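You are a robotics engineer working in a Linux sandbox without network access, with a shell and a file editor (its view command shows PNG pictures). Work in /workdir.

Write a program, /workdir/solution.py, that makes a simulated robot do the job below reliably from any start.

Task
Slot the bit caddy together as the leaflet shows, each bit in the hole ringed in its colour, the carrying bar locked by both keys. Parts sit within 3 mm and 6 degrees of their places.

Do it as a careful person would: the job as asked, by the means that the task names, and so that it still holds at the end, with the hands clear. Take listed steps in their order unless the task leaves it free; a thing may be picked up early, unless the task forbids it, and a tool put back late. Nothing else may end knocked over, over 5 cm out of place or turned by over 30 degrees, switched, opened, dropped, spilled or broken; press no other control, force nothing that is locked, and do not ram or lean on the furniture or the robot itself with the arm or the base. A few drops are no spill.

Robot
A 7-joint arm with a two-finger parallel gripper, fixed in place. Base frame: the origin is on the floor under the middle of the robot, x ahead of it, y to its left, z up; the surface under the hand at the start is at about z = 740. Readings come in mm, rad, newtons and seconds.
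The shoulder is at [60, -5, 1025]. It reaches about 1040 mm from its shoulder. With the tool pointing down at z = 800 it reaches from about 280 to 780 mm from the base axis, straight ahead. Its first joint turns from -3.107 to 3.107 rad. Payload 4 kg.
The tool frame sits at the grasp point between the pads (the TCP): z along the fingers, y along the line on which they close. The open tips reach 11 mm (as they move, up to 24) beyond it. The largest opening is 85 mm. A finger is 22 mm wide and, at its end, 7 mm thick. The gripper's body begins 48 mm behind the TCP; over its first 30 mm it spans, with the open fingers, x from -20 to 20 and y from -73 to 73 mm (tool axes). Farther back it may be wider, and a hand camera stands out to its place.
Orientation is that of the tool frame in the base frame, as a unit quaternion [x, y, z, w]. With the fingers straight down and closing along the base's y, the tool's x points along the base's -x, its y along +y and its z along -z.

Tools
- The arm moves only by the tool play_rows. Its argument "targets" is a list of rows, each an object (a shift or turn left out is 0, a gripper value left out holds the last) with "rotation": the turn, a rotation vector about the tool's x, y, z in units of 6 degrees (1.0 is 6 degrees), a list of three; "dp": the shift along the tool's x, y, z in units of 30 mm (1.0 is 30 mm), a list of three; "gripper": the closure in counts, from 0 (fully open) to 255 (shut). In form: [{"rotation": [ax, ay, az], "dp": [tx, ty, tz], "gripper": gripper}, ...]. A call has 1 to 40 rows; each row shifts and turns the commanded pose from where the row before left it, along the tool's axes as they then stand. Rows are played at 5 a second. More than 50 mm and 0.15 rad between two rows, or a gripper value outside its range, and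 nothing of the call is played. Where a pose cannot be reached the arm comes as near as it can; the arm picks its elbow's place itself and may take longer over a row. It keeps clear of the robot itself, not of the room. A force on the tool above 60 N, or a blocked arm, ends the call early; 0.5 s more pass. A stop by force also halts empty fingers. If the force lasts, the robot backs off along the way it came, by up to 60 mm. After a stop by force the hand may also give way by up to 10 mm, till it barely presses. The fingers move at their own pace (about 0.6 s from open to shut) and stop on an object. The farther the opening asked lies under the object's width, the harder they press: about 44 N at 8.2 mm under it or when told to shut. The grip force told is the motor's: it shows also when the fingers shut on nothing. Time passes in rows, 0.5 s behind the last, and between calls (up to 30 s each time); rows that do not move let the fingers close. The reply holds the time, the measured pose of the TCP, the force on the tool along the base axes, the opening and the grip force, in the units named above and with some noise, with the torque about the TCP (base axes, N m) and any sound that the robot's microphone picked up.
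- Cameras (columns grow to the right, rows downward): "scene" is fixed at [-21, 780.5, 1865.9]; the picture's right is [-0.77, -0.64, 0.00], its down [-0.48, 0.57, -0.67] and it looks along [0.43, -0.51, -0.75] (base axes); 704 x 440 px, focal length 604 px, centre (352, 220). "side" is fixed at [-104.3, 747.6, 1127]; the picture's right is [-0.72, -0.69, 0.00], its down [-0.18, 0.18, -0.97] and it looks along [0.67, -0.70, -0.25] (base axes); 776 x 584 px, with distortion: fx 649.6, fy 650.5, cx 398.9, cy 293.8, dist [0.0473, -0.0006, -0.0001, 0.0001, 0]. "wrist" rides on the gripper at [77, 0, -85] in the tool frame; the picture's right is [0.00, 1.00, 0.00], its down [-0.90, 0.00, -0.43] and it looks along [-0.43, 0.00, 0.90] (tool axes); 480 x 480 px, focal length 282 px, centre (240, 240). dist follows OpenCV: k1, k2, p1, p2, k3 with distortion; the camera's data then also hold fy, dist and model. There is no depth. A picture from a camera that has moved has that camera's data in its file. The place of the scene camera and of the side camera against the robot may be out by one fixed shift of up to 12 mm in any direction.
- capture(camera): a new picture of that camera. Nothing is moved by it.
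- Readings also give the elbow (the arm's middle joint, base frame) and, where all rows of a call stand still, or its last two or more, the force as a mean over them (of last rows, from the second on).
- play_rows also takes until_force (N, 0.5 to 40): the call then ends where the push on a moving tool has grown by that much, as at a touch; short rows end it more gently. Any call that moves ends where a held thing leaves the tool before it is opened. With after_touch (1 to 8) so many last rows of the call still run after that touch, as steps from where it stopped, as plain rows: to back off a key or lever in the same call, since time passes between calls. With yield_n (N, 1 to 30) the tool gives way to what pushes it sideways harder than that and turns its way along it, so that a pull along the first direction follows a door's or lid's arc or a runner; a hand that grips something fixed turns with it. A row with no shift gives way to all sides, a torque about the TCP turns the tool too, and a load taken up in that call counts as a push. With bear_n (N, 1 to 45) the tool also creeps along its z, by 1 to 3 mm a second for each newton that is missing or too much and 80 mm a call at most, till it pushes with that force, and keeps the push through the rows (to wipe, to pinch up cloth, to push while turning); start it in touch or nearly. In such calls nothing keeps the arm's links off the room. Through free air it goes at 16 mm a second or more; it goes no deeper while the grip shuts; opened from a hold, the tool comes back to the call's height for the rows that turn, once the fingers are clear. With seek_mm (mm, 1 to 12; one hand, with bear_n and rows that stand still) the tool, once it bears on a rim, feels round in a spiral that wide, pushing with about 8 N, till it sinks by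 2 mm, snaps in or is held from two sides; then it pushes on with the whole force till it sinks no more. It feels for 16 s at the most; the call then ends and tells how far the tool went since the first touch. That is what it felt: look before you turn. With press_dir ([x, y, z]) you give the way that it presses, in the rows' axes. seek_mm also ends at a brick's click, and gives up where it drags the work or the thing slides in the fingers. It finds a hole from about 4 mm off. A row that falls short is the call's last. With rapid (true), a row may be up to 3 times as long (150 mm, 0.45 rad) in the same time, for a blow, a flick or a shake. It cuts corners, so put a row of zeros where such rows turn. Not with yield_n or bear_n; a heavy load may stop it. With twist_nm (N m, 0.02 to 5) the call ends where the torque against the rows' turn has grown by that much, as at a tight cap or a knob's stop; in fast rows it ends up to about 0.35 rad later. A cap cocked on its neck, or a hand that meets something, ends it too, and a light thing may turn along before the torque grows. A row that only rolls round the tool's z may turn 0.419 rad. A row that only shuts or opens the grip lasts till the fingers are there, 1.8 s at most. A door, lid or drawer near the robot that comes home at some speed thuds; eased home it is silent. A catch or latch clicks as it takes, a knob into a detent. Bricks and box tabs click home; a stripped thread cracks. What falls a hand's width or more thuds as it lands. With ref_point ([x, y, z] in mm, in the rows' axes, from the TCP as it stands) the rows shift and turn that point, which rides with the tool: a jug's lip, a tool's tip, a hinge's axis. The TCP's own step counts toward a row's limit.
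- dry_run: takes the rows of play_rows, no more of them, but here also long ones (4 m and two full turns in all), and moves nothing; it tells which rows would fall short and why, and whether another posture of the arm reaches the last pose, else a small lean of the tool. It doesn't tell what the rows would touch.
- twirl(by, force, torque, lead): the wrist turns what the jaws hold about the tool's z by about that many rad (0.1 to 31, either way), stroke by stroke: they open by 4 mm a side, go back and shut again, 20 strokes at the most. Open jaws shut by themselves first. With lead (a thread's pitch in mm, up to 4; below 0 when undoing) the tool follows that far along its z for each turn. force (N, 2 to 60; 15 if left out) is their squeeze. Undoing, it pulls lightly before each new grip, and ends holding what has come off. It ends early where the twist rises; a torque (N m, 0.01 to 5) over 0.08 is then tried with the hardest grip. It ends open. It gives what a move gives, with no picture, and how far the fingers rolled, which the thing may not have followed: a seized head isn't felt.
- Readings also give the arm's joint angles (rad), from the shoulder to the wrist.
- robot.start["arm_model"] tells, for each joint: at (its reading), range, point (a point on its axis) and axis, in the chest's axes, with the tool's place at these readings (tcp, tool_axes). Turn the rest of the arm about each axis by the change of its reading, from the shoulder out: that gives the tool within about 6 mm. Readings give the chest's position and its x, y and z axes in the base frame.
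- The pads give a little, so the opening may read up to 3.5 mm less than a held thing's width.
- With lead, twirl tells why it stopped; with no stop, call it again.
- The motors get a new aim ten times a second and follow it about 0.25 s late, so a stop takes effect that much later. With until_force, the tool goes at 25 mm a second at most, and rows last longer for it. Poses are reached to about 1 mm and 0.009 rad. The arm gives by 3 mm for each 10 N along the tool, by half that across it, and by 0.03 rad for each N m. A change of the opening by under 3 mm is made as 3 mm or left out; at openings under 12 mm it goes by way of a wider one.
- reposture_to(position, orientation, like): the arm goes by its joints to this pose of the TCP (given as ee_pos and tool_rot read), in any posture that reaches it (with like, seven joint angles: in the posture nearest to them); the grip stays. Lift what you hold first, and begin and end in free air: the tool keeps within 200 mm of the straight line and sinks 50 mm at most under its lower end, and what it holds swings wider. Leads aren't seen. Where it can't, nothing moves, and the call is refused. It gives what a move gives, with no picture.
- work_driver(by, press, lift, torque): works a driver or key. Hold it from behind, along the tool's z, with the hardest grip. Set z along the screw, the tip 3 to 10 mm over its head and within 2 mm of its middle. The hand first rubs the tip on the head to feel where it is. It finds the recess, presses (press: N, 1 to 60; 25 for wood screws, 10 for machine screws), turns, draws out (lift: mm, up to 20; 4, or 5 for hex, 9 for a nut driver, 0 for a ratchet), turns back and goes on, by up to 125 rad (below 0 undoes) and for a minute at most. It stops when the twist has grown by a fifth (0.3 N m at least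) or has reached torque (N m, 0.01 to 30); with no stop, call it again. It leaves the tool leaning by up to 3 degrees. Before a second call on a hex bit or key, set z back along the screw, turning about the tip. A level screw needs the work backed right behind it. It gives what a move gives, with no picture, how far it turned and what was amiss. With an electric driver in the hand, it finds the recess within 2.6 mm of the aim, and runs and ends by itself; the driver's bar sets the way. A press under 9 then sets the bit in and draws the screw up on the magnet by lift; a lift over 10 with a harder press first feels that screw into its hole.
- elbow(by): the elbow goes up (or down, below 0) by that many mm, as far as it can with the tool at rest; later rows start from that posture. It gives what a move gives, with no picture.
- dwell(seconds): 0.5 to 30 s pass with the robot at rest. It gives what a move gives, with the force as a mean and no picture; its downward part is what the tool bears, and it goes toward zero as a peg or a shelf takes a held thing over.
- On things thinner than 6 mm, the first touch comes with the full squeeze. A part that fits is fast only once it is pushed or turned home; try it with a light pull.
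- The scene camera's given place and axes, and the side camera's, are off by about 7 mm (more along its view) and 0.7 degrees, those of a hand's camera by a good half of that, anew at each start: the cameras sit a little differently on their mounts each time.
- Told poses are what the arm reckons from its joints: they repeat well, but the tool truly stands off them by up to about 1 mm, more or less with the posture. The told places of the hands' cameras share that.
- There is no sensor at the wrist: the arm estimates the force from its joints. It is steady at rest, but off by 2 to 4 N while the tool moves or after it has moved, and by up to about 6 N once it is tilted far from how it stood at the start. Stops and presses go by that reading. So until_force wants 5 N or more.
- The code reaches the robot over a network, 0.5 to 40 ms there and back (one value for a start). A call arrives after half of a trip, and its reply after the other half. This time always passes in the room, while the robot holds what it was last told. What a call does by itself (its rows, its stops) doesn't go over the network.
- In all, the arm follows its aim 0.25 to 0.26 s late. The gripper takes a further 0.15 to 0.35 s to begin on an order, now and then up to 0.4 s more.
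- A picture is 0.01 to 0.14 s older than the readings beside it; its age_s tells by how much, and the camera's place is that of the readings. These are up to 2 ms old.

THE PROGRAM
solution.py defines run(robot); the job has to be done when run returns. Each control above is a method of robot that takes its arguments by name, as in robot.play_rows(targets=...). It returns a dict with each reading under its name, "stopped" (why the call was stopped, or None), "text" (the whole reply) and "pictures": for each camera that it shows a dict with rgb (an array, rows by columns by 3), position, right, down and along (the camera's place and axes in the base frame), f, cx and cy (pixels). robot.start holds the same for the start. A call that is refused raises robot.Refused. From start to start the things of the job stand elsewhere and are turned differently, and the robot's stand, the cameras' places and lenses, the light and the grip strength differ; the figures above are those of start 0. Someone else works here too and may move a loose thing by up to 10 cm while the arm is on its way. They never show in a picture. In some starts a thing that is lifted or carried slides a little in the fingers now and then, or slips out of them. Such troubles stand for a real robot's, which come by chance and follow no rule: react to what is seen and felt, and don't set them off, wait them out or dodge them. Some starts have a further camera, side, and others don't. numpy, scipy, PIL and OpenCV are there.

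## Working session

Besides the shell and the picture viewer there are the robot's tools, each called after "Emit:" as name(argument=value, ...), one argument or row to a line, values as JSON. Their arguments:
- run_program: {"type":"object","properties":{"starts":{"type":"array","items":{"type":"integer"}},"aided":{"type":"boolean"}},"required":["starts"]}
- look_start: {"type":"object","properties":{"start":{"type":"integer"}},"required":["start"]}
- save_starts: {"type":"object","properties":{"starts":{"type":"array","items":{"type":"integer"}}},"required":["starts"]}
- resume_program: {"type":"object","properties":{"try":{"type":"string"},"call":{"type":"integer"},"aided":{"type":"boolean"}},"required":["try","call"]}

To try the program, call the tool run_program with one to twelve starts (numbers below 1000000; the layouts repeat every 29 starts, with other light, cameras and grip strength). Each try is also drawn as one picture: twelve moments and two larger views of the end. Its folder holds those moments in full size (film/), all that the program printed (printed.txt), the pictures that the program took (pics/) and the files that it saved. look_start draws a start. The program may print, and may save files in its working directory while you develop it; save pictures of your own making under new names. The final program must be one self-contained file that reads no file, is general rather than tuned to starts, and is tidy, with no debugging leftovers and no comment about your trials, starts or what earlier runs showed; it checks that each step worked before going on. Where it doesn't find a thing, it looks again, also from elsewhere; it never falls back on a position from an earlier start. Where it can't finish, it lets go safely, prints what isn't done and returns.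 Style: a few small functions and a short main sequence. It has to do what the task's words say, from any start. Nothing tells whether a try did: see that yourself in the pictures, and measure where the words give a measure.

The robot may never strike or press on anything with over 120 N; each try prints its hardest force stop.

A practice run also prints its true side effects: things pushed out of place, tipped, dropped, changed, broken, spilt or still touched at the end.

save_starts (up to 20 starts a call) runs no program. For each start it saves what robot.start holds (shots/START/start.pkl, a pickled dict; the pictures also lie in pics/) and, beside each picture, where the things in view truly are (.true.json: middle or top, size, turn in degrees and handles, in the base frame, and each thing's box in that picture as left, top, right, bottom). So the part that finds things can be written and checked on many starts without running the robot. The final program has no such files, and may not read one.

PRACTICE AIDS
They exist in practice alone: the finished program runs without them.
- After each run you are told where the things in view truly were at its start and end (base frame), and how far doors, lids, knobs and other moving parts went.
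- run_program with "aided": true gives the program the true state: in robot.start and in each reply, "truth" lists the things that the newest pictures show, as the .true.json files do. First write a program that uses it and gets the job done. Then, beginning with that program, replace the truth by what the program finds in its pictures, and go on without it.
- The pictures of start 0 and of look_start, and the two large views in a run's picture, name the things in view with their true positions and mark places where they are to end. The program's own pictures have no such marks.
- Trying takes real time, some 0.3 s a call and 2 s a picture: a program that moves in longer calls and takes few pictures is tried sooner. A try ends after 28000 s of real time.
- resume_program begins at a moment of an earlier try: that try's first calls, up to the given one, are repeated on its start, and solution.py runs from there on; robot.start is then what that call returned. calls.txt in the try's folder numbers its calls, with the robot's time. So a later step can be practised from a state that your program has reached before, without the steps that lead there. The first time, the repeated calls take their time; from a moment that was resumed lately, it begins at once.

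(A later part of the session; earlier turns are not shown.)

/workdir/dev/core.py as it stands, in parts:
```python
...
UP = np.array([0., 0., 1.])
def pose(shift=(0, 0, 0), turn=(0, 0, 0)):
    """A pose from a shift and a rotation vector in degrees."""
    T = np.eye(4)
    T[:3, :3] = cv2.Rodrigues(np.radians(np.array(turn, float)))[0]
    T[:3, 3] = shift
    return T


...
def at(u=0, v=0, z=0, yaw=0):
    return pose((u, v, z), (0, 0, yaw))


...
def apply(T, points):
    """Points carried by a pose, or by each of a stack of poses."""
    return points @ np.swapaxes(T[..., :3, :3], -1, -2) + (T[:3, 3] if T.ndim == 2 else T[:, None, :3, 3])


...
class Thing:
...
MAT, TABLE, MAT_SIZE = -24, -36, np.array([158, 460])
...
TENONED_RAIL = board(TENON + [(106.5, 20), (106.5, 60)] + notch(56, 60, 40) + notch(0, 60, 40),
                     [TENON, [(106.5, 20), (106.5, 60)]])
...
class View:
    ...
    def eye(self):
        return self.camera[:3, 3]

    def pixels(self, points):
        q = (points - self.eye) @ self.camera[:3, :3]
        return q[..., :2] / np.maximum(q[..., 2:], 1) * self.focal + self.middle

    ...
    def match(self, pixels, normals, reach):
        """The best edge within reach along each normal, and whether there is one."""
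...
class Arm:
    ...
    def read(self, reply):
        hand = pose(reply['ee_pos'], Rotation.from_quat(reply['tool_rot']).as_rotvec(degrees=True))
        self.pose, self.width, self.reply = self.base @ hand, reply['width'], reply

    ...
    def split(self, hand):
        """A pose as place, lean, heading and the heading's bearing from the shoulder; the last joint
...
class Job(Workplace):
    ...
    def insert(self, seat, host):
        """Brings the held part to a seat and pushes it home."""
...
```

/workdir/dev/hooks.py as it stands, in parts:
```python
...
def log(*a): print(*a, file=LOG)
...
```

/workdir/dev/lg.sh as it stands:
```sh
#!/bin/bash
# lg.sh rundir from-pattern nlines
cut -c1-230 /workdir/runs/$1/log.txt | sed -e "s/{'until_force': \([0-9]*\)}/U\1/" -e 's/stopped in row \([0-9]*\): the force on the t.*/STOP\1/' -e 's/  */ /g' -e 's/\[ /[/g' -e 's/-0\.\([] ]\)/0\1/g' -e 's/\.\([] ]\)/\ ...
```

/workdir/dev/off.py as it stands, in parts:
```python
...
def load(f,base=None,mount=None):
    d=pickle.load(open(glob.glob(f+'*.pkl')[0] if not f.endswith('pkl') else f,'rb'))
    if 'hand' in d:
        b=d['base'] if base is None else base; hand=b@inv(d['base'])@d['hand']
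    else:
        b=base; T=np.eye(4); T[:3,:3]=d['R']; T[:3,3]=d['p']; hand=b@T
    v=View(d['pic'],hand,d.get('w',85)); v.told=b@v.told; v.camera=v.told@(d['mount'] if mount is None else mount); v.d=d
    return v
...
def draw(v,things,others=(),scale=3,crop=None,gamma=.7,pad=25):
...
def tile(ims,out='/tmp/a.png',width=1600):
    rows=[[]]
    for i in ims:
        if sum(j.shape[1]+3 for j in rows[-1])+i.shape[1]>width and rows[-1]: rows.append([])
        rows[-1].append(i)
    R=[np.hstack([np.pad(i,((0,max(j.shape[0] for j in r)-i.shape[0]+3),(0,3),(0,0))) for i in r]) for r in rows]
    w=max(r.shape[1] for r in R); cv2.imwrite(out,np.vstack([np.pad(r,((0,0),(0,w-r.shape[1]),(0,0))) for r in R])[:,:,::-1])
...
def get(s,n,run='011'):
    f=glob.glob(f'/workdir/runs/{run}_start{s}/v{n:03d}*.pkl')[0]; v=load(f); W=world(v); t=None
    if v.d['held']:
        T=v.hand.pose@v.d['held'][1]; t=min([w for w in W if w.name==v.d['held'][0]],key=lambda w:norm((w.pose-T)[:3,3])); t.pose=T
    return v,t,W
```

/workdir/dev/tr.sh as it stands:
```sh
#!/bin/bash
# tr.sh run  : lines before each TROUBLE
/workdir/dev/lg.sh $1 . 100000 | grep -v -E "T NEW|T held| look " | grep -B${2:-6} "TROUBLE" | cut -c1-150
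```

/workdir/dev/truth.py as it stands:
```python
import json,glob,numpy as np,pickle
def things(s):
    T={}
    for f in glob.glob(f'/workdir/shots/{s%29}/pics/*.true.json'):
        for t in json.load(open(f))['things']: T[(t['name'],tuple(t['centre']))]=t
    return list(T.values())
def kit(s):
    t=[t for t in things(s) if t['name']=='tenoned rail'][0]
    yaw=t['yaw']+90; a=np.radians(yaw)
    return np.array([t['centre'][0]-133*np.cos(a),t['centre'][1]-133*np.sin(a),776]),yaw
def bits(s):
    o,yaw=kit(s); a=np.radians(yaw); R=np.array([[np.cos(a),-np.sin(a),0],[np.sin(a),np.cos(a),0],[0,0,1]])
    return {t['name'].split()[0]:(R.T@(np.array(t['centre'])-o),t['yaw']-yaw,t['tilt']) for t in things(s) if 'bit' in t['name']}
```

```bash
cd /workdir; dev/tr.sh 014_start252 7 | head -18 | cut -c1-220; grep -m2 "out of reach" runs/014_start252/log.txt | cut -c150-520; echo; dev/tr.sh 014_start249 6 | grep -B6 "no way" | cut -c1-200;  grep "out of reach" runs/014_start249/log.txt | cut -c1-520 | head -2; grep -c "out of reach" runs/014_*/log.txt
```

```text
 276.9 n6 [77 -146.8 53 ] e[-0.3 0.5 0.1][0.1 0 0.1] F[0 -2 -1] w34.1 
 measured blue 0.84 0.82 [162.78 -211.26 -21.25] [-0.82 0.55 0.14]
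 280.3 n12 [88.8 -159.8 11.6] e[-0.3 0 0.3][0.2 0.2 0 ] F[1 -1 3] w34.3 U8 
 281.8 n2 [89.3 -160.9 11.1] e[0.2 -1.1 -0.2][0 0.1 -0.2] F[0 -2 2] w25.5 
 283.1 n4 [89.6 -159.9 43.3] e[0.5 -0.1 0 ][0.1 0.2 -0.2] F[0 -1 -2] w25.5 
 287.1 n25 [74.4 -183.5 127.8] e[9.5 14.1 15.2][17.6 -41.3 -26.1] F[-1 -3 -1] w25.5 q[-0.7 1 -1.1 1.7 -1.6 -1.6 3.1] ['out of reach, approached as far
 287.9 n13 [73.6 -183.8 129.6] e[123.6 -0.5 -170.4][-43.9 -6.1 -0.1] F[-1 -2 0] w25.5 q[-0.7 1 -1.1 1.7 -1.5 -1.6 3.1] ['out of reach, approached as f
TROUBLE it found no way there; nothing moved
--
 409.8 n1 [70 -198.8 64.6] e[0.7 0.2 -0.7][-0.2 0 -0.1] F[-3 -2 -1] w8.1 
 411.4 n7 [69.6 -199.5 61.7] e[0.3 -0.5 9.4][-0.3 0.1 -0.2] F[-3 -1 1] w8.1 U7 STOP6
 412.1 n1 [69 -201 64.7] e[-0.5 -0.4 -0.6][-0.3 0.1 -0.2] F[-2 -1 1] w8.1 
 413.9 n7 [69.1 -201.1 61.3] e[-0.4 -0.5 9 ][-0.3 0.1 -0.2] F[-2 -1 2] w8.1 U7 STOP6
 414.6 n1 [67.9 -199.9 64.9] e[-0.2 0.3 -0.4][-0.2 0 -0.1] F[-1 -2 0] w5.2 
 415.0 n7 [68 -199.9 64.9] e[-0.1 0.3 12.6][-0.2 0 -0.1] F[-1 -2 0] w0.0 U7 stopped in row 1: the held thing left the tool; the commanded pose is now 
 416.1 n3 [70 -198.3 85.1] e[0.2 1 0.3][-0.3 0.1 0.1] F[-1 0 0] w0.0 
TROUBLE the blue slipped out
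--
approached as far as the arm can: row 17 (row 17: joint 7 at its end (1 is at the shoulder); short by 2.0 mm and 0.122 rad)']
each, approached as far as the arm can: row 1 (row 1: joint 7 at its end (1 is at the shoulder); short by 32.0 mm and 0.0 rad)']

 measured black 0.92 0.95 [-53.78 -327.75 -20.61] [-0.5 -0.85 0.18]
 621.0 n12 [-95.7 -399.7 6.1] e[0 -0.2 -0.2][-0.1 0.1 0 ] F[-1 0 0] w42.9 U8 
 622.3 n2 [-95.7 -399.7 6 ] e[0 -0.2 -0.3][-0.1 0.1 0 ] F[0 0 0] w34.0 
 623.6 n4 [-96 -399 37.7] e[-0.3 0.5 -0.6][-0.1 0.1 0 ] F[0 0 -2] w34.0 
 629.5 n28 [49.1 -343.1 165.7] e[-4.8 -1.8 59 ][3.8 1.6 -1.7] F[4 0 0] w34.0 q[-0.8 1.6 -1.8 1.6 -1.5 -0.8 3.1] ['out of reach, approached as far as t
 630.8 n14 [49.1 -342.5 287.8] e[99.1 0.6 -12.2][0.2 -58.4 0.1] F[2 1 1] w34.0 q[-0.7 1.5 -2.2 1.5 -1.5 -1.2 3.1] ['out of reach, approached as far as
TROUBLE it found no way there; nothing moved
 629.5 n28 [  49.1 -343.1  165.7] e[-4.8 -1.8 59. ][ 3.8  1.6 -1.7] F[ 4.  0. -0.] w34.0 q[-0.8  1.6 -1.8  1.6 -1.5 -0.8  3.1]    ['out of reach, approached as far as the arm can: row 25 (row 25: joint 7 at its end (1 is at the shoulder); short by 5.0 mm and 0.07 rad)']
 630.8 n14 [  49.1 -342.5  287.8] e[ 99.1   0.6 -12.2][  0.2 -58.4   0.1] F[2. 1. 1.] w34.0 q[-0.7  1.5 -2.2  1.5 -1.5 -1.2  3.1]    ['out of reach, approached as far as the arm can: row 4 (row 4: joint 7 at its end (1 is at the shoulder); short by 11.0 mm and 0.0 rad)']
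runs/014_start135/log.txt:0
runs/014_start235/log.txt:0
runs/014_start239/log.txt:0
runs/014_start242/log.txt:0
runs/014_start249/log.txt:4
runs/014_start250/log.txt:0
runs/014_start252/log.txt:4
runs/014_start253/log.txt:0
runs/014_start254/log.txt:0
```

```bash
cd /workdir; for s in 252 249; do echo == $s; dev/lg.sh 014_start$s . 100000 | awk '/TROUBLE it found/{exit} 1' | grep -E "q\[| plan |=====" | tail -12 | sed -e 's/e\[[^]]*\]\[[^]]*\] F\[[^]]*\]//' | cut -c1-130; done; python - <<'E'
import re,glob
for d in sorted(glob.glob('/workdir/runs/014_*')):
    q=[[float(x) for x in m.split()] for m in re.findall(r'q\[([^]]*)\]',open(d+'/log.txt').read())]
    import numpy as np; q=np.array(q); print(d[-3:],len(q),'j6<0:',(q[:,5]<0).sum(),'min',q.min(0),'max',q.max(0))
E
python - <<'E'
import pickle; s=pickle.load(open('/workdir/shots/0/start.pkl','rb')); print(s['arm_model'])
E
```

```text
== 252
 126.5 n35 [-19.4 -410.8 81.8]  w8.1 q[-1.1 1.2 0.4 1.1 -1.3 1.6 -0.8] 
===== purple
 plan 9.6 w 8 [-17.85 0 56.78] [0.97 0 -0.26] src [-58 -261 6 -4 -3 107 -40] dst [-23 -279 33 0 -75 0 -39] 24
 192.1 n43 [-24.3 -241.7 101.8]  w15.1 q[-0.6 0.6 0 1.6 0.1 0.8 2.5] 
 plan 9.5 w 8 [-20.26 0 57.43] [0.97 0 -0.26] src [-59 -261 7 -5 -6 107 -40] dst [-26 -279 33 0 -75 0 -39] 24
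 224.9 n26 [-24.7 -279.6 76.8]  w8.1 q[-2 1.7 -1.3 2.1 -0.8 -0.1 2.6] 
===== blue
 plan 10.9 w 26 [19.95 0 87.52] [-0.87 0 -0.5 ] src [96 -159 10 -26 -10 -27 -22] dst [65 -197 63 -60 0 90 -27] 24
 254.9 n15 [63.8 -159.7 87.7]  w34.1 q[-0.9 1 -1.2 1.7 -1.6 -1.4 1.8] 
 plan 11.6 w 26 [19.95 0 93.52] [-0.87 0 -0.5 ] src [89 -160 11 -16 -15 -32 -23] dst [65 -197 69 -60 0 90 -27] 24
 287.1 n25 [74.4 -183.5 127.8]  w25.5 q[-0.7 1 -1.1 1.7 -1.6 -1.6 3.1] ['out of reach, approached as far as the arm can: row 17 (r
 287.9 n13 [73.6 -183.8 129.6]  w25.5 q[-0.7 1 -1.1 1.7 -1.5 -1.6 3.1] ['out of reach, approached as far as the arm can: row 1 (ro
== 249
 538.6 n25 [-24.1 -397.4 105.2]  w21.9 q[-1 1.6 -1.3 1.9 0 -0.3 1.6] 
===== black
 plan 16.6 w 35.0 [-17.13 0 70.11] [0.87 0 0.5 ] src [178 -360 -2 -31 -15 -40 -32] dst [-102 -385 10 -35 20 -120 -48] 0
 565.2 n14 [133.1 -349.4 69.5]  w42.4 q[0.1 1.1 -0.6 1.1 -1.9 -0.9 2.2] 
 plan 17.5 w 35.0 [-19.29 0 72.86] [0.87 0 0.5 ] src [178 -362 -1 -34 -13 -41 -32] dst [-92 -385 12 -42 8 -123 -47] 0
 597.9 n23 [-92.2 -384.2 32.7]  w34.8 q[0.1 0.9 -0.3 1.6 -1.8 -1 0.5] 
===== black
 plan 1.4 w 35.0 [-11.5 0 86.64] [0.87 0 -0.5 ] src [-96 -401 6 17 -10 -121 -48] dst [54 -341 63 0 -60 0 -36] 24
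 608.9 n14 [-144.1 -401.5 75.9]  w42.9 q[-0.6 1.1 -0.9 0.9 -2.7 -1.4 1.8] 
 plan 1.3 w 35.0 [-11.5 0 86.64] [0.87 0 -0.5 ] src [-96 -400 7 17 -9 -121 -48] dst [54 -341 63 0 -60 0 -36] 24
 629.5 n28 [49.1 -343.1 165.7]  w34.0 q[-0.8 1.6 -1.8 1.6 -1.5 -0.8 3.1] ['out of reach, approached as far as the arm can: row 25 
 630.8 n14 [49.1 -342.5 287.8]  w34.0 q[-0.7 1.5 -2.2 1.5 -1.5 -1.2 3.1] ['out of reach, approached as far as the arm can: row 4 (
135 70 j6<0: 0 min [-1.6 -0.  -0.9  0.2 -2.   0.3 -1.7] max [1.1 1.5 1.3 2.3 0.6 1.9 2.5]
235 118 j6<0: 1 min [-1.   0.  -1.3  0.2 -1.5 -0.1 -1.7] max [1.8 1.6 1.4 2.4 0.7 1.7 1.8]
239 70 j6<0: 0 min [-2.  -0.1 -0.9  0.2 -1.8  0.3 -1.6] max [0.6 1.2 1.3 2.5 0.8 1.8 3. ]
242 120 j6<0: 0 min [-1.1  0.  -0.6  0.3 -1.2  0.3 -1.5] max [1.4 1.3 0.6 2.3 0.5 1.7 1.7]
249 92 j6<0: 11 min [-1.   0.  -2.2  0.3 -2.7 -1.8 -1.9] max [1.7 1.6 1.3 2.2 0.6 1.7 3.1]
250 60 j6<0: 0 min [-1.8 -0.  -1.2  0.4 -0.7  0.3 -1.9] max [1.3 1.5 1.2 2.3 0.6 1.7 2.2]
252 128 j6<0: 15 min [-2.  -0.2 -2.1  0.1 -2.4 -2.  -1.6] max [1.3 1.7 1.4 2.5 0.7 1.9 3.1]
253 91 j6<0: 1 min [-1.8  0.1 -1.2  0.2 -0.9 -0.1 -1.7] max [1.4 1.6 1.1 2.3 0.8 1.9 2.2]
254 46 j6<0: 0 min [-1.8  0.  -1.2  0.3 -0.5  0.2 -2.2] max [1.2 1.6 1.  2.4 0.8 1.7 1.9]
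{'at': [-0.07435, 0.49183, 0.65415, 1.30271, -0.29356, 1.44112, -2.43491], 'range': [[-3.05433, 3.05433], [-2.19911, 2.19911], [-3.05433, 3.05433], [0.03491, 2.53073], [-3.05433, 3.05433], [-2.04204, 2.04204], [-3.05433, 3.05433]], 'point': [[60.0, 0.0, -128.4], [59.6, -5.4, 0.0], [158.2, -19.1, 185.4], [261.1, -21.7, 369.1], [421.9, -151.3, 340.6], [501.9, -219.4, 327.0], [502.2, -219.5, 159.6]], 'axis': [[0.0, 0.0, 1.0], [0.0744, 0.9972, 0.0], [-0.4709, 0.0351, -0.8815], [0.5939, 0.7515, -0.2873], [-0.7538, 0.6446, 0.1279], [0.6499, 0.7601, -0.0003], [-0.0009, 0.0012, 1.0]], 'slides': [False, False, False, False, False, False, False], 'tcp': [502.3, -219.6, 17.5], 'tool_axes': [[-1.0, 0.0008, -0.0009], [0.0008, 1.0, -0.0012], [0.0009, -0.0012, -1.0]]}
```

```bash
cd /workdir; cat > dev/pk2.py <<'E'
import sys,re
for a in sys.argv[1:]:
    run,s,name,nth=a.split(':')
    secs=[x for x in open(f'/workdir/runs/{run}_start{s}/log.txt').read().split('=====')[1:] if x.split()[0]==name]
    print('==',a); line=''
    for l in secs[int(nth)-1].split('\n'):
        l=re.sub(r' +',' ',l).replace('[ ','[').strip(); l=re.sub(r'\.(?=[] ])','',l)
        if l.startswith('plan'): plan=l
        elif "'until_force': 7" in l or "'until_force': 12" in l:
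            p=re.search(r'\[([^]]*)\]',l).group(1).split(); line+=f' {p[0]},{p[1]},{p[2]}'
        elif l.startswith('look'): last=l.split()[1][1:4]
        elif re.match('host|in hand|pecks|left|sits|TROUBLE',l):
            if plan: print(plan); plan=None
            if line: print('   ',line[:200]); line=''
            print(' ',last if l.startswith('host') else '',l[:75],end='' if l.startswith('host') else '\n')
E
python dev/pk2.py 014:239:black:1 014:252:black:1 014:252:blue:2 014:249:purple:2 014:249:purple:3 014:249:black:3
```

```text
== 014:239:black:1
plan 15.5 w 35.0 [-21.52 0 76.31] [0.97 0 0.26] src [170 -343 2 -17 -9 -39 -36] dst [-90 -370 15 -22 13 -120 -53] 0
  034 host 0.92 [-0.25 0.41 -0.17]   in hand 0.93 [0.18 0.49 -1.07 0.35 -0.62 0.82] None
   sits 0.94 [1.41 1.41 -0.56 -1.03 -0.07 -0 ]
== 014:252:black:1
plan 5.1 w 8 [16 0 61.24] [-0.87 0 -0.5 ] src [122 -357 6 7 -15 34 -37] dst [-19 -411 37 30 -52 -150 -48] 24
  022 host 0.97 [0.05 -0.35 0.49]   in hand 0.93 [-0.04 0.08 -0.95 -0.08 -5 0.02] None
     -18.5,-411.1,62.3
  023 host 0.93 [0.15 -0.24 0.3 ]   in hand 0.96 [-0.19 -0.34 1.45 -0.09 2.29 -0.07] 0.22727036847827264
     -18.4,-411.1,61.5 -18.8,-410.3,61.5 -18.9,-410.6,61.3 -19,-410.8,61.8
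  024 host 0.96 [0.06 -0.19 0.56]   in hand 0.98 [-0.28 0.35 0.3 -0.17 0.73 0.06] 0.48712781249733084
     -18.7,-412,61.4 -17.8,-411.1,61 -17.9,-411.1,61 -18.1,-410.4,61.1 -18.3,-411.5,61.2 -19.7,-410.8,61.3 -18.3,-412.1,61.3
  025 host 0.92 [-0.03 0.06 0.43]   in hand 1.03 [-0.02 -0 0.15 0.25 1.99 -0 ] 0.34963237333394304
     -19.2,-411,60.8 -18,-411.1,51.1
   pecks 14 [0.4 0.2 0 ]
     -18.3,-411.2,36.9
   left 0.1
   sits 0.92 [-0.1 0.66 0.66 0.07 0.04 0 ]
== 014:252:blue:2
plan 12.3 w 8 [18.37 0 64.71] [-0.71 0 -0.71] src [113 -176 6 -24 -28 -31 -23] dst [70 -200 41 -43 12 75 -27] 24
  046 host 0.99 [-0.69 -0.3 -0.2 ]   in hand 0.95 [-0.34 0.47 0.48 -0.46 0.18 0.23] None
     68.7,-200.7,64.2
  047 host 0.98 [-0.53 -0.24 -0 ]   in hand 1.05 [-0.29 -0.7 0.1 0.52 0.94 -0.33] -0.07907031998836445
     68.8,-201.1,63.6 69,-201.3,63.7 70.1,-201,63.5 68.9,-200.1,63.9
  048 host 0.97 [-0.33 -0.26 -0.19]   in hand 1.05 [-0.45 0.53 -0.05 -0.67 1.86 0.24] -0.26428724877434107
     69.1,-200.8,62.9 69,-199.7,62.7 69.7,-200.6,62.8 68.2,-200.1,62.9 69.7,-200,62.9 68.8,-199.7,62.9 68.2,-199.8,62.8
  049 host 0.97 [-0.48 -0.28 0.06]   in hand 1.03 [-0.21 -0.1 0.95 0.01 2.63 -0.04] -0.019364812234041295
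     69.4,-200,61.9 68.6,-199.8,61.8 68.7,-200.9,61.6 68.5,-199,62 67.9,-200.6,61.6 69.6,-199.5,61.7 69.1,-201.1,61.3 68,-199.9,64.9
   TROUBLE the blue slipped out
== 014:249:purple:2
plan 1.8 w 30 [-15.37 0 88.87] [0.87 0 -0.5 ] src [-117 -387 8 17 -13 -135 -49] dst [-20 -279 65 0 -60 0 -35] 24
  032 host 0.99 [0.2 -0.51 0.7 ]   in hand 0.78 [0.28 -0.26 0.14 0.22 -3.22 0.04] None
     -20,-280.1,89.5
  033 host 0.98 [0.16 -0.83 0.96]   in hand 0.82 [-0.22 0.37 -0.47 -0.29 -0.95 -0.05] 0.9596230530991221
     -20.4,-280.4,89.4 -20.4,-279.4,89.4 -20,-280.1,89.3 -20.7,-281.7,89.2
  034 host 0.98 [0.25 -0.92 0.96]   in hand 0.7 [0 -0 0 0 0 0] 0.9595299634361041
     -19.7,-279.6,89.3 -20.5,-281,89.2 -21.7,-281.1,89.2 -19.4,-280.9,89.3 -19.2,-279.2,89.5 -21.2,-279.9,89.3 -21.2,-278.6,89.3
  035 host 0.98 [-0.09 -0.82 0.76]   in hand 0.87 [0.09 -0.05 -0.21 0.4 0.12 0.01] 0.7583828169762405
     -20.2,-279.5,89.4 -21.7,-280,89.2 -20.2,-278.9,89.3 -19.9,-279.9,89.3 -21,-279.1,89.1 -21.9,-279.4,89.2 -22,-281.6,89.1 -21.8,-279.9,89.1
  036 host 0.98 [0.41 -0.84 0.99]   in hand 0.78 [-0.15 0.03 0.44 -0.21 0.71 -0 ] 0.993830484850232
     -20.9,-280.9,89.4 -21.9,-280.2,89.3 -20.7,-280,89.7 -20,-280.8,89.5 -22.2,-279.4,89.3 -20.7,-278.2,89.3 -21.5,-281.3,89.6 -20.5,-281.8,89.5 -20.2,-279.9,89.4 -22.2,-278.5,89.4 -19.8,-278,89.8 -22.2,-
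   TROUBLE the purple does not go in
  037 host 0.96 [0.3 -0.01 -0.17]   in hand 0.96 [0.55 0.16 -0.78 0.02 2.75 0 ] None
== 014:249:purple:3
plan 1.7 w 30 [-15.37 0 88.87] [0.87 0 -0.5 ] src [-118 -386 8 17 -14 -135 -49] dst [-20 -279 65 0 -60 0 -35] 24
  046 host 0.99 [0.08 -0.93 0.74]   in hand 0.86 [0.12 0.18 -0.82 0.71 -3.51 -0 ] None
     -20.5,-279.4,88.8
  047 host 0.99 [0.09 -0.75 0.75]   in hand 0.72 [0.08 -0.15 0.15 0.11 0.06 0.02] 0.7502599044930314
     -20.5,-280.3,88.8 -20.1,-279.9,88.7 -19.8,-280.8,88.7 -21.1,-281.3,88.9
  048 host 0.96 [0.33 -0.99 1.06]   in hand 0.76 [0.13 0.19 0.71 -0.71 0.23 -0.02] 1.0613738253121632
     -19.9,-279.9,88.9 -19.3,-280.4,89 -18.7,-279.6,88.9 -20.5,-280.7,89 -19,-280.8,89 -20,-281.3,88.8 -20.7,-279,89
  049 host 1.0 [0.4 -0.87 0.81]   in hand 0.82 [-0.79 -0.1 -1.65 -0.05 2.82 0.02] 0.8128561089804798
     -20,-279.9,80.5
   pecks 13 [-0 0 0]
     -20,-280.2,65.8
   left -0.8
   sits 0.88 [0.3 -1.07 0.35 -0.18 -0.15 0 ]
== 014:249:black:3
plan 1.2 w 35.0 [-11.5 0 86.64] [0.87 0 -0.5 ] src [-96 -401 7 18 -9 -121 -49] dst [54 -341 63 0 -60 0 -36] 24
  094 host 0.84 [0.01 -0.13 0.27]   in hand 0.85 [0.36 -0.01 -0.21 -0.18 -3.13 -0 ] None
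     53,-341.9,87
  095 host 0.91 [-0.18 -0.74 0.09]   in hand 0.79 [-0.13 0.34 -0.87 0.29 -0.48 0.04] 0.09304032500030956
     52.9,-342.2,86.7 52.9,-342.1,86.9 53,-341.9,86.6 52.9,-341.8,86.8
  096 host 0.9 [-0.17 -0.65 0.04]   in hand 0.91 [0.06 -0.08 0.03 -0.14 -0.61 -0.01] 0.03810214836002146
     52.9,-342.2,86.9 53.6,-341.2,86.6 53.1,-342.5,86.9 53.5,-341.2,86.7 52.3,-341.4,86.8 53.2,-342.6,86.8 52.5,-341.4,86.9
  097 host 0.9 [0.27 -0.67 0.07]   in hand 0.71 [-0.26 0.34 -0.19 -0.01 -0.28 0.04] 0.07282449976590044
     53.9,-341.5,86.7 53.6,-341.2,86.6 53.7,-342.3,86.8 54.7,-341.3,86.7 54.1,-340.2,86.9 52.2,-340.5,86.6 52.8,-339.7,86.8 54.4,-342,86.7
  098 host 0.86 [0.12 -0.36 0.1 ]   in hand 0.75 [-0.17 -0.52 0.13 -0.03 -2.04 -0.04] 0.10144146478569027
     52.3,-341.7,86.4 53.2,-341.6,86.4 52.7,-342,86.4 52.4,-341.7,86.1 52.9,-340.8,86.1 51.9,-341.8,86.3 52.9,-342.6,86.4 51.5,-340.9,86.2 52.5,-340.4,86.2 53.8,-342.1,86.3 52.3,-342.9,86.2 52.9,-341.7,86
   TROUBLE the black does not go in
  099 host 0.9 [-0.08 -0.09 -0.35]   in hand 0.87 [-0.09 -0.01 0.25 0.02 6.31 0.09] None
```

```bash
cd /workdir; cat > dev/foot.py <<'E'
import sys; sys.path.insert(0,'/workdir/dev')
from off import *
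ims=[]
for a in sys.argv[1:]:
    run,s,ns=a.split(':')
    for n in ns.split(','):
        v,t,W=get(int(s),int(n),run)
        try:
            v2,t2,_=get(int(s),int(n)+1,run)
        except Exception: t2=None
        if t2 is not None: t.pose=v.hand.pose@v2.d['held'][1]
        c=v.pixels(t.pose[:3,3]); crop=(int(c[0]-28),int(c[1]-22),int(c[0]+28),int(c[1]+50))
        ims.append(draw(v,[t,[w for w in W if w.name=='block'][0]],W,scale=4,crop=crop))
tile(ims,width=1400)
E
rm -f /tmp/a.png; OMP_NUM_THREADS=1 python dev/foot.py 014:249:32,33,34,35,47,48,94,95,96,97 014:252:22,23,24,46,47,48
```

```text
(no output)
```

View /tmp/a.png

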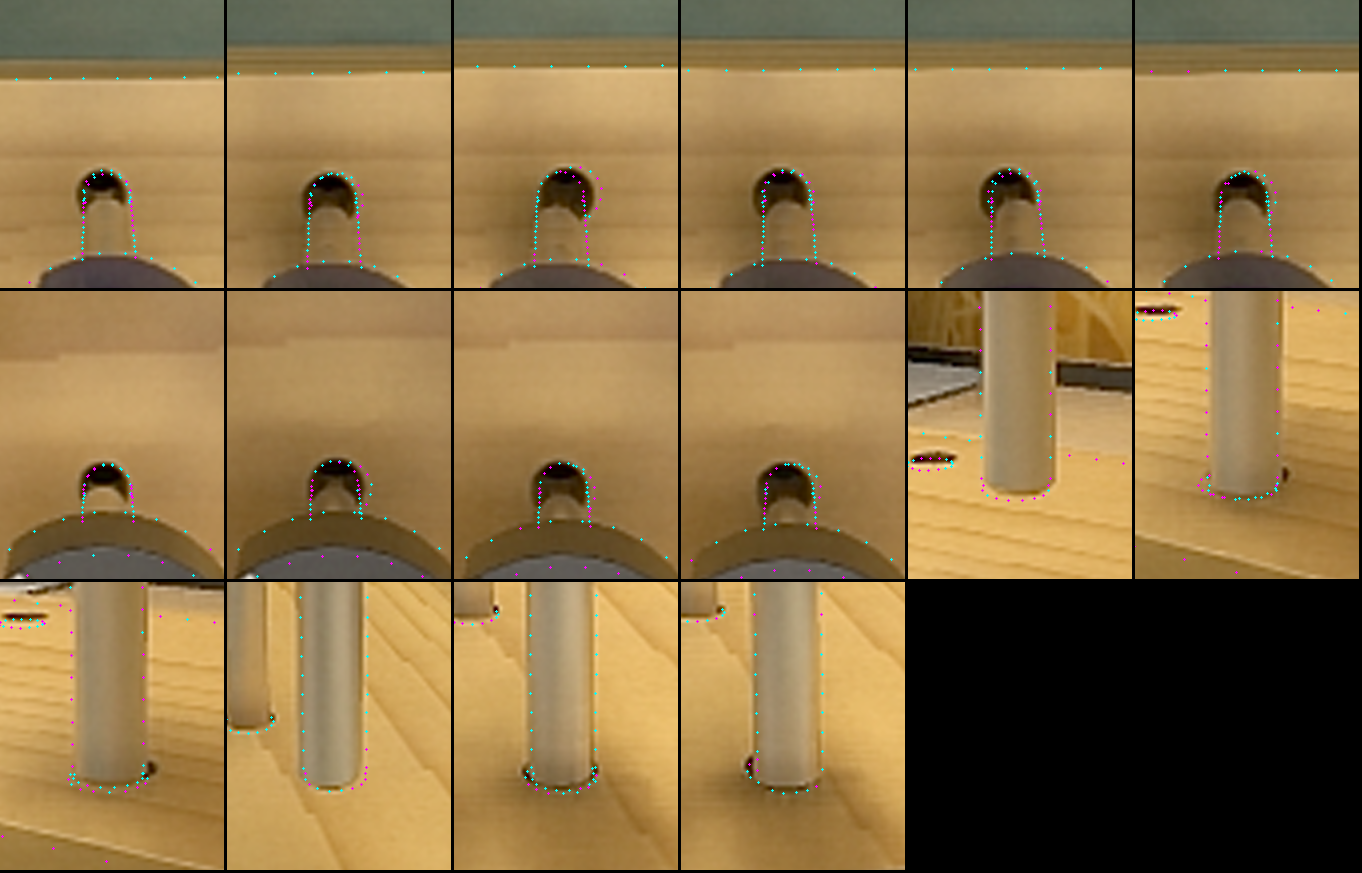

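```bash
cd /workdir; for s in 253 135; do dev/lg.sh 014_start$s . 100000 | grep -v -E " look " | grep -B14 "TROUBLE the fingers" | grep -E "plan|measured|respot|U8|n2 |T NEW|TROUBLE" | cut -c1-135; done; grep -m12 -E "spot (blue|black)" runs/014_start253/log.txt | cut -c1-120; python - <<'E'
import sys; sys.path.insert(0,'/workdir/dev')
from off import *
for s,ns in ((253,None),(135,None)):
    L=open(f'/workdir/runs/014_start{s}/log.txt').read().split('\n')
    for i,l in enumerate(L):
        if 'TROUBLE the fingers' in l:
            n=[x.split()[1] for x in L[:i] if x.startswith('  look')][-1]; d=pickle.load(open(f'/workdir/runs/014_start{s}/{n}.pkl','rb'))
            nm=l.split()[-1]
            print(s,n,[(apply(d['base'],np.array(t['centre'])).round(1),t['yaw'],t['tilt']) for t in d['truth'] if t['name'].startswith(nm)],[(apply(p,43.5*UP).round(1)) for k,p in d['things'] if k==nm])
E
```

```text
 plan 17.5 w 26 [-17.78 0 69.73] [0.87 0 0.5 ] src [106 -142 9 12 -15 -23 -9] dst [-103 -386 6 -32 19 -120 -38] 0
 195.2 n2 [-71.6 -404.9 112.3] e[-0.7 0.3 -0.4][0.2 0 -0.3] F[2 0 -1] w15.7 
 196.5 n2 [-71.7 -405 112.3] e[-0.8 0.2 -0.4][0.2 0 -0.3] F[2 -1 0] w33.6 
 respot 0.5050437188253541
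 measured blue 0.59 0.55 [32.26 -139.38 -0.59] [1 0.01 -0.09]
 plan 12.4 w 26 [-17.42 0 75.33] [0.97 0 0.26] src [109 -139 10 2 -10 0 -9] dst [-91 -371 6 -19 11 -120 -36] 0
 measured blue 0.55 0.56 [32.41 -139.71 -0.37] [1 0.01 -0.09]
 232.5 n10 [109.1 -138.8 10.3] e[0.1 0.4 0.1][-0.1 0.1 0.1] F[2 1 2] w33.6 U8 
 233.8 n2 [109.3 -139.1 10.1] e[0.3 0.1 -0.1][-0.1 0.1 0.1] F[1 -1 0] w28.5 
TROUBLE the fingers missed the blue
 315.2 n2 [-94.8 -439.7 161.4] e[-0.5 0.2 0.4][0 0 0] F[3 0 1] w33.6 
 respot 0.4980762193689866
 measured blue 0.59 0.61 [112.3 -145.12 66.07] [-0.03 0.08 -1 ]
 plan 24.5 w 8 [-16.6 0 41.06] [0.71 0 0.71] src [101 -155 24 39 -27 -130 -10] dst [-121 -397 1 -52 0 -90 -40] 0
 354.2 n2 [111.2 -109.1 118.3] e[-0.5 0 -0.5][-0.2 0.1 0.2] F[2 0 1] w15.7 
 measured blue 0.54 0.55 [112.18 -145.42 65.3 ] [-0.03 0.09 -1 ]
 362.6 n11 [100.6 -154.2 23.3] e[0.1 0.5 -0.3][-0.2 -0.1 0.1] F[2 0 2] w15.7 U8 
 363.9 n2 [100.3 -154.5 23.3] e[-0.2 0.2 -0.3][-0.2 -0.1 0.1] F[2 -1 1] w0.0 
 T NEW blue boring bit [81 -133 3] -27.0 108
TROUBLE the fingers missed the blue
 plan 2.2 w 35.0 [0 0 85.28] [0 0 -1] src [68 -341 66 0 0 -15 -32] dst [28 -84 65 0 0 60 -10] 20
 601.2 n2 [-43.1 55.7 170.5] e[0.5 -1.2 -0.3][0 -0.1 -0.2] F[-1 0 1] w46.7 
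 measured black 0.55 0.47 [67.91 -339.11 -18.11] [0.01 -0.08 1 ]
 plan 2.8 w 35.0 [0 0 85.28] [0 0 -1] src [69 -346 67 5 0 -75 -33] dst [28 -84 65 0 0 60 -10] 20
 measured black 0.55 0.5 [67.57 -338.67 -18.69] [0.01 -0.09 1 ]
 618.4 n12 [68.3 -338.6 68.1] e[0.7 0.1 1.5][-0.2 0 0 ] F[0 0 2] w46.7 U8 
 619.9 n2 [68.3 -338.6 68.1] e[0.7 0.1 1.5][-0.2 0 0 ] F[0 0 2] w0.0 
TROUBLE the fingers missed the black
  spot black 0.91 (array([  64.03, -342.4 ,  -24.28]), array([0., 0., 1.]), np.float64(0.0))
  spot blue 0.62 (array([  39.1 , -117.63,   16.83]), array([ 0.9 , -0.25, -0.35]), np.float64(1.66))
  spot blue 0.52 (array([  39.19, -135.26,   26.16]), array([ 0.89, -0.05, -0.45]), np.float64(-0.29))
  spot blue 0.6 (array([  40.16, -123.95,   24.54]), array([ 0.88, -0.18, -0.44]), np.float64(-2.56))
  spot blue 0.71 (array([  40.83, -136.43,   15.8 ]), array([ 0.94,  0.09, -0.33]), np.float64(-4.24))
253 v028_blue [(array([  76.8, -129.5,    3.8]), 14.0, 110)] [array([  75.6, -138.8,   -4.4])]
253 v048_blue [(array([  77.8, -129.5,    3.8]), 14.0, 110)] [array([ 110.8, -141.5,   22.7])]
135 v101_black [(array([  64. , -361.9,   33.1]), -10.0, 33)] [array([  68.2, -342.8,   25.2])]
```

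```bash
cd /workdir; cat dev/dbg2.py; cat dev/test_bits2.py; rm -f /tmp/a.png; cat > /tmp/b.py <<'E'
import sys; sys.path.insert(0,'/workdir/dev')
from off import *
ims=[]
for n in (25,26,27,28):
    v,t,W=get(253,n,'014'); b=[w for w in W if w.name=='blue'][0]
    c=v.pixels(np.array([76.8,-129.5,3.8])); crop=tuple(np.clip((c[0]-85,c[1]-85,c[0]+85,c[1]+85),0,480).astype(int))
    ims.append(draw(v,[b],W,scale=2,crop=crop))
tile(ims,width=1400)
E
OMP_NUM_THREADS=1 python /tmp/b.py
```

```text
from off import *
import truth
ims=[]
for arg in sys.argv[1:]:
    run,s,name,ns=arg.split(':'); s=int(s); c,yaw,tilt=truth.bits(s)[name]
    G=[get(s,int(n),run) for n in ns.split(',')]; V=[g[0] for g in G]; W=[w for w in G[0][2] if w.name!=name and w.name!='key holder']
    b=Thing(name,BitShape(BITS[name][0])); best=[]
    for sg in (1,-1):
        a=np.radians(yaw); way=np.r_[sg*np.sin(np.radians(tilt))*np.array([np.sin(a),-np.cos(a)]),np.cos(np.radians(tilt))]
        b.pose=pose(c,swing(UP,way))@pose(-43.5*UP); T0=b.pose
        best.append((fit(V,b,W,(1,1,1,1,1,0)),b.pose,T0))
    sup,b.pose,T0=max(best,key=lambda x:x[0]); print(arg,[round(x[0],2) for x in best],(b.pose-T0)[:3,3].round(1),(apply(b.pose,80*UP)-apply(T0,80*UP)).round(1),tilt,T0[:3,3].round())
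    for v in V: ims.append(draw(v,[b],W,scale=4,pad=10))
    P=b.pose; print('  single',[round(fit([v],Thing(name,b.shape,P),W,(1,1,1,1,1,0)),2) for v in V])
tile(ims)
from test_stock import *
for s in map(int,sys.argv[2:]):
    j,V=job_of(sys.argv[1],s); j.block.pose=at(30,-310,MAT); j.holder.pose=at(-105,-285,MAT); B=truth.bits(s); t=time.time(); out=[]
    for p,T in zip(j.parts,NOM):
        if T is not None: p.pose,p.lost=T,False
    for p in j.bits:
        if 0 and norm(j.free_holes(p)-B[p.name][0]+43.5*UP,axis=1).min()<4: continue
        c=B[p.name][0]
        def bf(views,thing,others,guesses,spread,enough,credit):
            R=[]
            for w,thing.pose in guesses:
                a=credit(fit(views,thing,others,spread)); R.append((a,0,norm(apply(thing.pose,43.5*UP)-c),thing.pose,0))
            R0=np.array([r[:3]+r[4:] for r in R]); f=lambda m,k: R0[m,k].max(initial=0)
            T=R0[:,2]<5; N=(R0[:,2]>12)&(R0[:,2]<90); F=R0[:,2]>90
            out.append(f"{p.name[:3]} "+' '.join(f"{f(T,k):.2f}/{f(N,k):.2f}/{f(F,k):.2f}" for k in (0,)).replace('0.','.'))
            b=max(R,key=lambda r:r[0]); thing.pose=b[3]; return b[0]
        core.best_fit=bf; j.spot(p,V)
    import resource
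    print(s,resource.getrusage(0).ru_maxrss//1024,' | '.join(out),flush=True)
```

View /tmp/a.png

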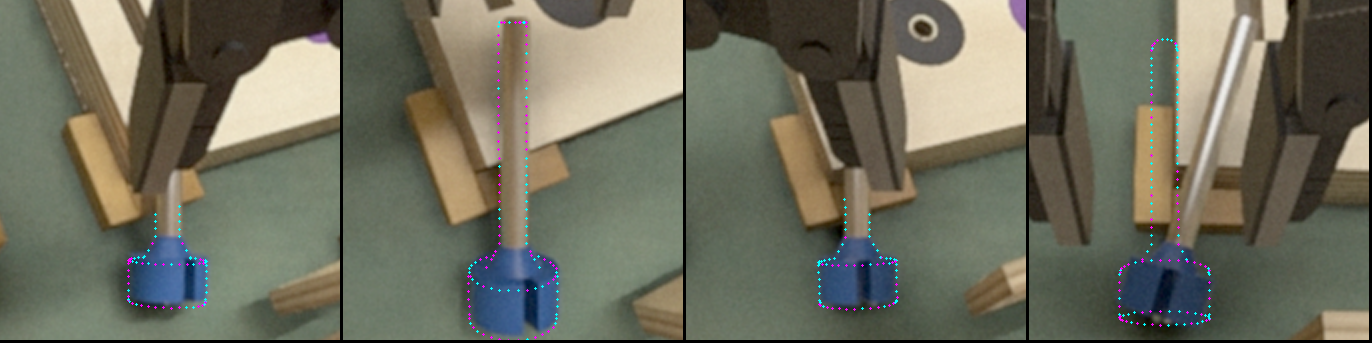

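```bash
cd /workdir; python dev/pk2.py 014:135:black:1 014:249:black:4; grep -m20 "spot " runs/014_start235/log.txt | sed -e 's/array//g; s/np.float64//; s/  */ /g' | cut -c1-70 | head -12; rm -f /tmp/a.png; OMP_NUM_THREADS=1 python - <<'E'
import sys; sys.path.insert(0,'/workdir/dev')
from off import *
ims=[]
for n in (11,12):
    v,t,W=get(235,n,'014'); b=Thing('t',TENONED_RAIL,at(133,0,MAT,90))
    ims.append(draw(v,[b],[],scale=2,pad=15)); print(v.eye.round())
for f in sorted(glob.glob('/workdir/runs/014_start135/v*_black.pkl'))[4:6]:
    v,t,W=get(135,int(f.split('/v')[-1][:3]),'014'); b=[w for w in W if w.name=='black'][0]; print(f)
    ims.append(draw(v,[b],W,scale=2,pad=40))
tile(ims,width=1500)
E
```

```text
== 014:135:black:1
plan 1.7 w 35.0 [-12.82 0 83.44] [0.97 0 -0.26] src [135 -337 18 -2 -11 -51 -29] dst [66 -328 60 -75 0 -90 -31] 24
  029 host 0.91 [-0.09 0.01 0.18]   in hand 0.72 [0.41 -0.07 -13.04 0.46 -1.78 -0.01] None
     65.3,-328,86.5
   pecks 1 [-0 0 0]
     65.7,-329,82.4
   left 9.8
   sits 0.67 [0.21 1.95 4.01 0.11 0.07 -0 ]
== 014:249:black:4
plan 1.5 w 35.0 [-11.5 0 86.64] [0.87 0 -0.5 ] src [-96 -402 6 17 -9 -121 -49] dst [54 -341 63 0 -60 0 -36] 24
  108 host 0.83 [0.02 0.24 0.31]   in hand 0.9 [0.75 -0.18 -0.25 -0.17 -2.73 -0.01] None
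     54.4,-340.5,86.4
  109 host 0.9 [0.08 -0.57 0.27]   in hand 0.77 [0.12 0.32 -0.22 1.59 -1.08 0.05] 0.26972442296431964
     53.6,-341.8,86.2 53.2,-342,86.3 53.5,-342.5,86.4 52.8,-340.9,86.3
  110 host 0.86 [0.11 -0.32 0.03]   in hand 0.76 [-0.01 0.39 -0.41 1.03 -0.33 0.04] 0.030160304368678226
     53.5,-341.2,86.3 53.4,-341.4,86.2 52.7,-340.4,86.2 52.9,-341.3,86.1 53.5,-342.2,86.2 52.4,-341.5,86.1 53.8,-340.8,86.2
  111 host 0.93 [0.16 -0.26 -0.06]   in hand 0.7 [-0 0 0 -0 -0 -0] -0.06171735531753342
     54,-341.9,86.2 51.9,-340.7,86.4 53.5,-340.5,86.2 53.9,-342.4,86.3 54.4,-340.9,86.1 52.5,-341.7,86.2 54.4,-340.4,86.3 53.9,-343.1,86.3
  112 host 0.96 [-0.07 -0.43 0.19]   in hand 0.78 [-2.39 -1.07 -11.92 -0.22 12.43 -0.09] 0.1877388011345431
     55.1,-343.2,90.4
   pecks 21 [-0 0 0]
     55.6,-343.3,87.8
   left 10.4
   sits 0.53 [0.76 0.58 20.63 -0.39 0.05 -0 ]
 spot block 0.92 (([ 29.95, -309.88, -23.97]), ([0., 0., 1.]), (-0.05)
 spot bar 0.89 (([-133.05, -0.13, -14.56]), ([0., 0., 1.]), (89.93))
 spot side rail 0.81 (([ 70.26, 309.71, -24.4 ]), ([0., 0., 1.]), (89.
 spot side rail 0.66 (([130.32, 309.83, -24.61]), ([0., 0., 1.]), (89.
 spot tenoned rail 0.54 (([142.03, 0.46, -24.26]), ([0., 0., 1.]), (89
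 spot gable 0.77 (([-54.56, 424.54, -24.46]), ([0., 0., 1.]), (0.08))
 spot gable 0.69 (([-54.47, 369.55, -24.31]), ([0., 0., 1.]), (0.02))
 spot divider 0.89 (([-54.73, 261.47, -24.19]), ([0., 0., 1.]), (0.04)
 spot divider 0.83 (([-54.63, 314.67, -23.69]), ([0., 0., 1.]), (0.02)
 spot divider 0.79 (([-54.69, 208.65, -24.2 ]), ([0., 0., 1.]), (0.08)
 spot key 0.85 (([-105.07, -319.76, -24.56]), ([0., 0., 1.]), (2.3))
 spot key 0.73 (([-105.06, -249.92, -24.55]), ([0., 0., 1.]), (177.66)
[106.  71. 297.]
[ 105. -119.  297.]
/workdir/runs/014_start135/v029_black.pkl
/workdir/runs/014_start135/v030_black.pkl
```

View /tmp/a.png

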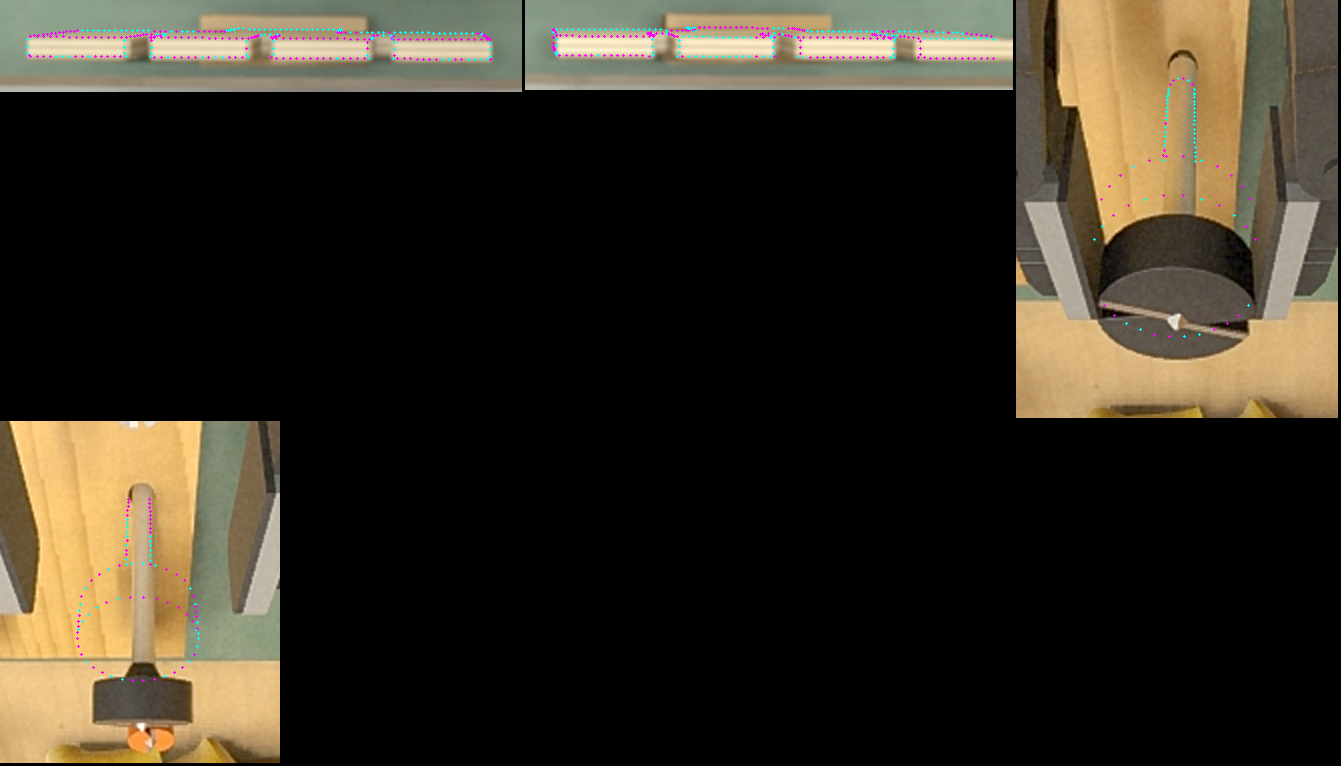

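```bash
cd /workdir; cat > dev/sg.py <<'E'
import sys,re,glob
for d in sorted(glob.glob(f'/workdir/runs/{sys.argv[1]}_*')):
    out=[]
    for sec in open(d+'/log.txt').read().split('=====')[1:]:
        P=[l for l in sec.split('\n') if l.startswith('  plan')]
        name=sec.split()[0]
        if not P or name not in 'black purple blue green red orange yellow white': continue
        v=[float(x) for x in re.findall(r'-?\d+\.?\d*',P[-1])]
        if abs(v[7])>.75 and v[7]<0 and abs(v[5])<.65 and v[-1]==20: continue
        pk=re.search(r'pecks (\d+)',sec); tr=re.search(r'TROUBLE (.*)',sec); si=re.search(r'sits (\S+)',sec)
        out.append(f"{name[:3]} c{v[0]:.0f} w{v[1]:.0f} h{v[4]:.0f} dir({v[5]:.1f},{v[6]:.0f},{v[7]:.1f}) {'lay' if v[-1]==0 else 'p'+pk.group(1) if pk else ''}{' !'+tr.group(1)[-9:] if tr else ''}")
    print(d[-3:],' | '.join(out))
E
python dev/sg.py 014
```

```text
135 gre c7 w8 h53 dir(-0.7,0,-0.7) p5 | bla c2 w35 h83 dir(1.0,0,-0.3) p1 | pur c18 w14 h80 dir(-1.0,0,-0.0) lay | pur c2 w30 h89 dir(0.9,0,-0.5) p2 | blu c3 w26 h85 dir(1.0,0,-0.3) p1 | bla c1 w35 h87 dir(0.9,0,-0.5) p1
235 pur c6 w8 h57 dir(1.0,0,-0.3) p1 | blu c9 w8 h60 dir(-0.9,0,-0.5) p2 | gre c19 w14 h80 dir(-1.0,0,-0.0) lay | gre c4 w22 h85 dir(1.0,0,-0.3) p1 | bla c17 w14 h80 dir(-1.0,0,-0.0) lay | bla c2 w35 h87 dir(0.9,0,-0.5) p1
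239 pur c6 w8 h57 dir(1.0,0,-0.3) p1 | gre c9 w22 h91 dir(-1.0,0,-0.3) p1 | bla c16 w35 h76 dir(1.0,0,0.3) lay | bla c1 w35 h87 dir(0.9,0,-0.5) p13
242 gre c4 w22 h85 dir(-1.0,0,-0.3) p1
249 pur c18 w14 h80 dir(-1.0,0,-0.0) lay | pur c2 w30 h89 dir(0.9,0,-0.5)  !not go in | pur c2 w30 h89 dir(0.9,0,-0.5) p13 | blu c14 w26 h75 dir(1.0,0,0.3) lay | blu c3 w26 h85 dir(1.0,0,-0.3) p1 | gre c18 w14 h80 dir(-1.0,0,-0.0) lay | gre c4 w22 h85 dir(1.0,0,-0.3) p1 | bla c18 w35 h73 dir(0.9,0,0.5) lay | bla c1 w35 h87 dir(0.9,0,-0.5)  !ing moved | bla c1 w35 h87 dir(0.9,0,-0.5)  !not go in | bla c2 w35 h87 dir(0.9,0,-0.5) p21 | bla c20 w35 h71 dir(0.9,0,0.5) lay | bla c2 w35 h87 dir(0.9,0,-0.5) p13
250 blu c6 w26 h85 dir(1.0,0,-0.3) p1 | gre c3 w22 h85 dir(1.0,0,-0.3) p1
252 bla c5 w8 h61 dir(-0.9,0,-0.5) p14 | pur c10 w8 h57 dir(1.0,0,-0.3) p1 | blu c12 w26 h94 dir(-0.9,0,-0.5)  !ing moved | blu c12 w8 h65 dir(-0.7,0,-0.7)  !ipped out | blu c19 w14 h80 dir(-1.0,0,-0.0) lay | gre c5 w22 h85 dir(1.0,0,-0.3) p1 | blu c3 w26 h89 dir(0.9,0,-0.5) p2
253 pur c11 w8 h56 dir(1.0,0,-0.3) p3 | blu c12 w26 h75 dir(1.0,0,0.3) lay ! the blue | blu c24 w8 h41 dir(0.7,0,0.7) lay ! the blue | blu c16 w26 h70 dir(0.9,0,0.5) lay | gre c9 w22 h101 dir(-0.7,0,-0.7) p1 | blu c3 w26 h90 dir(0.9,0,-0.5) p1
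254 blu c6 w8 h57 dir(1.0,0,-0.3) p1 | gre c13 w22 h80 dir(1.0,0,-0.0) lay | gre c3 w22 h85 dir(1.0,0,-0.3) p1
```

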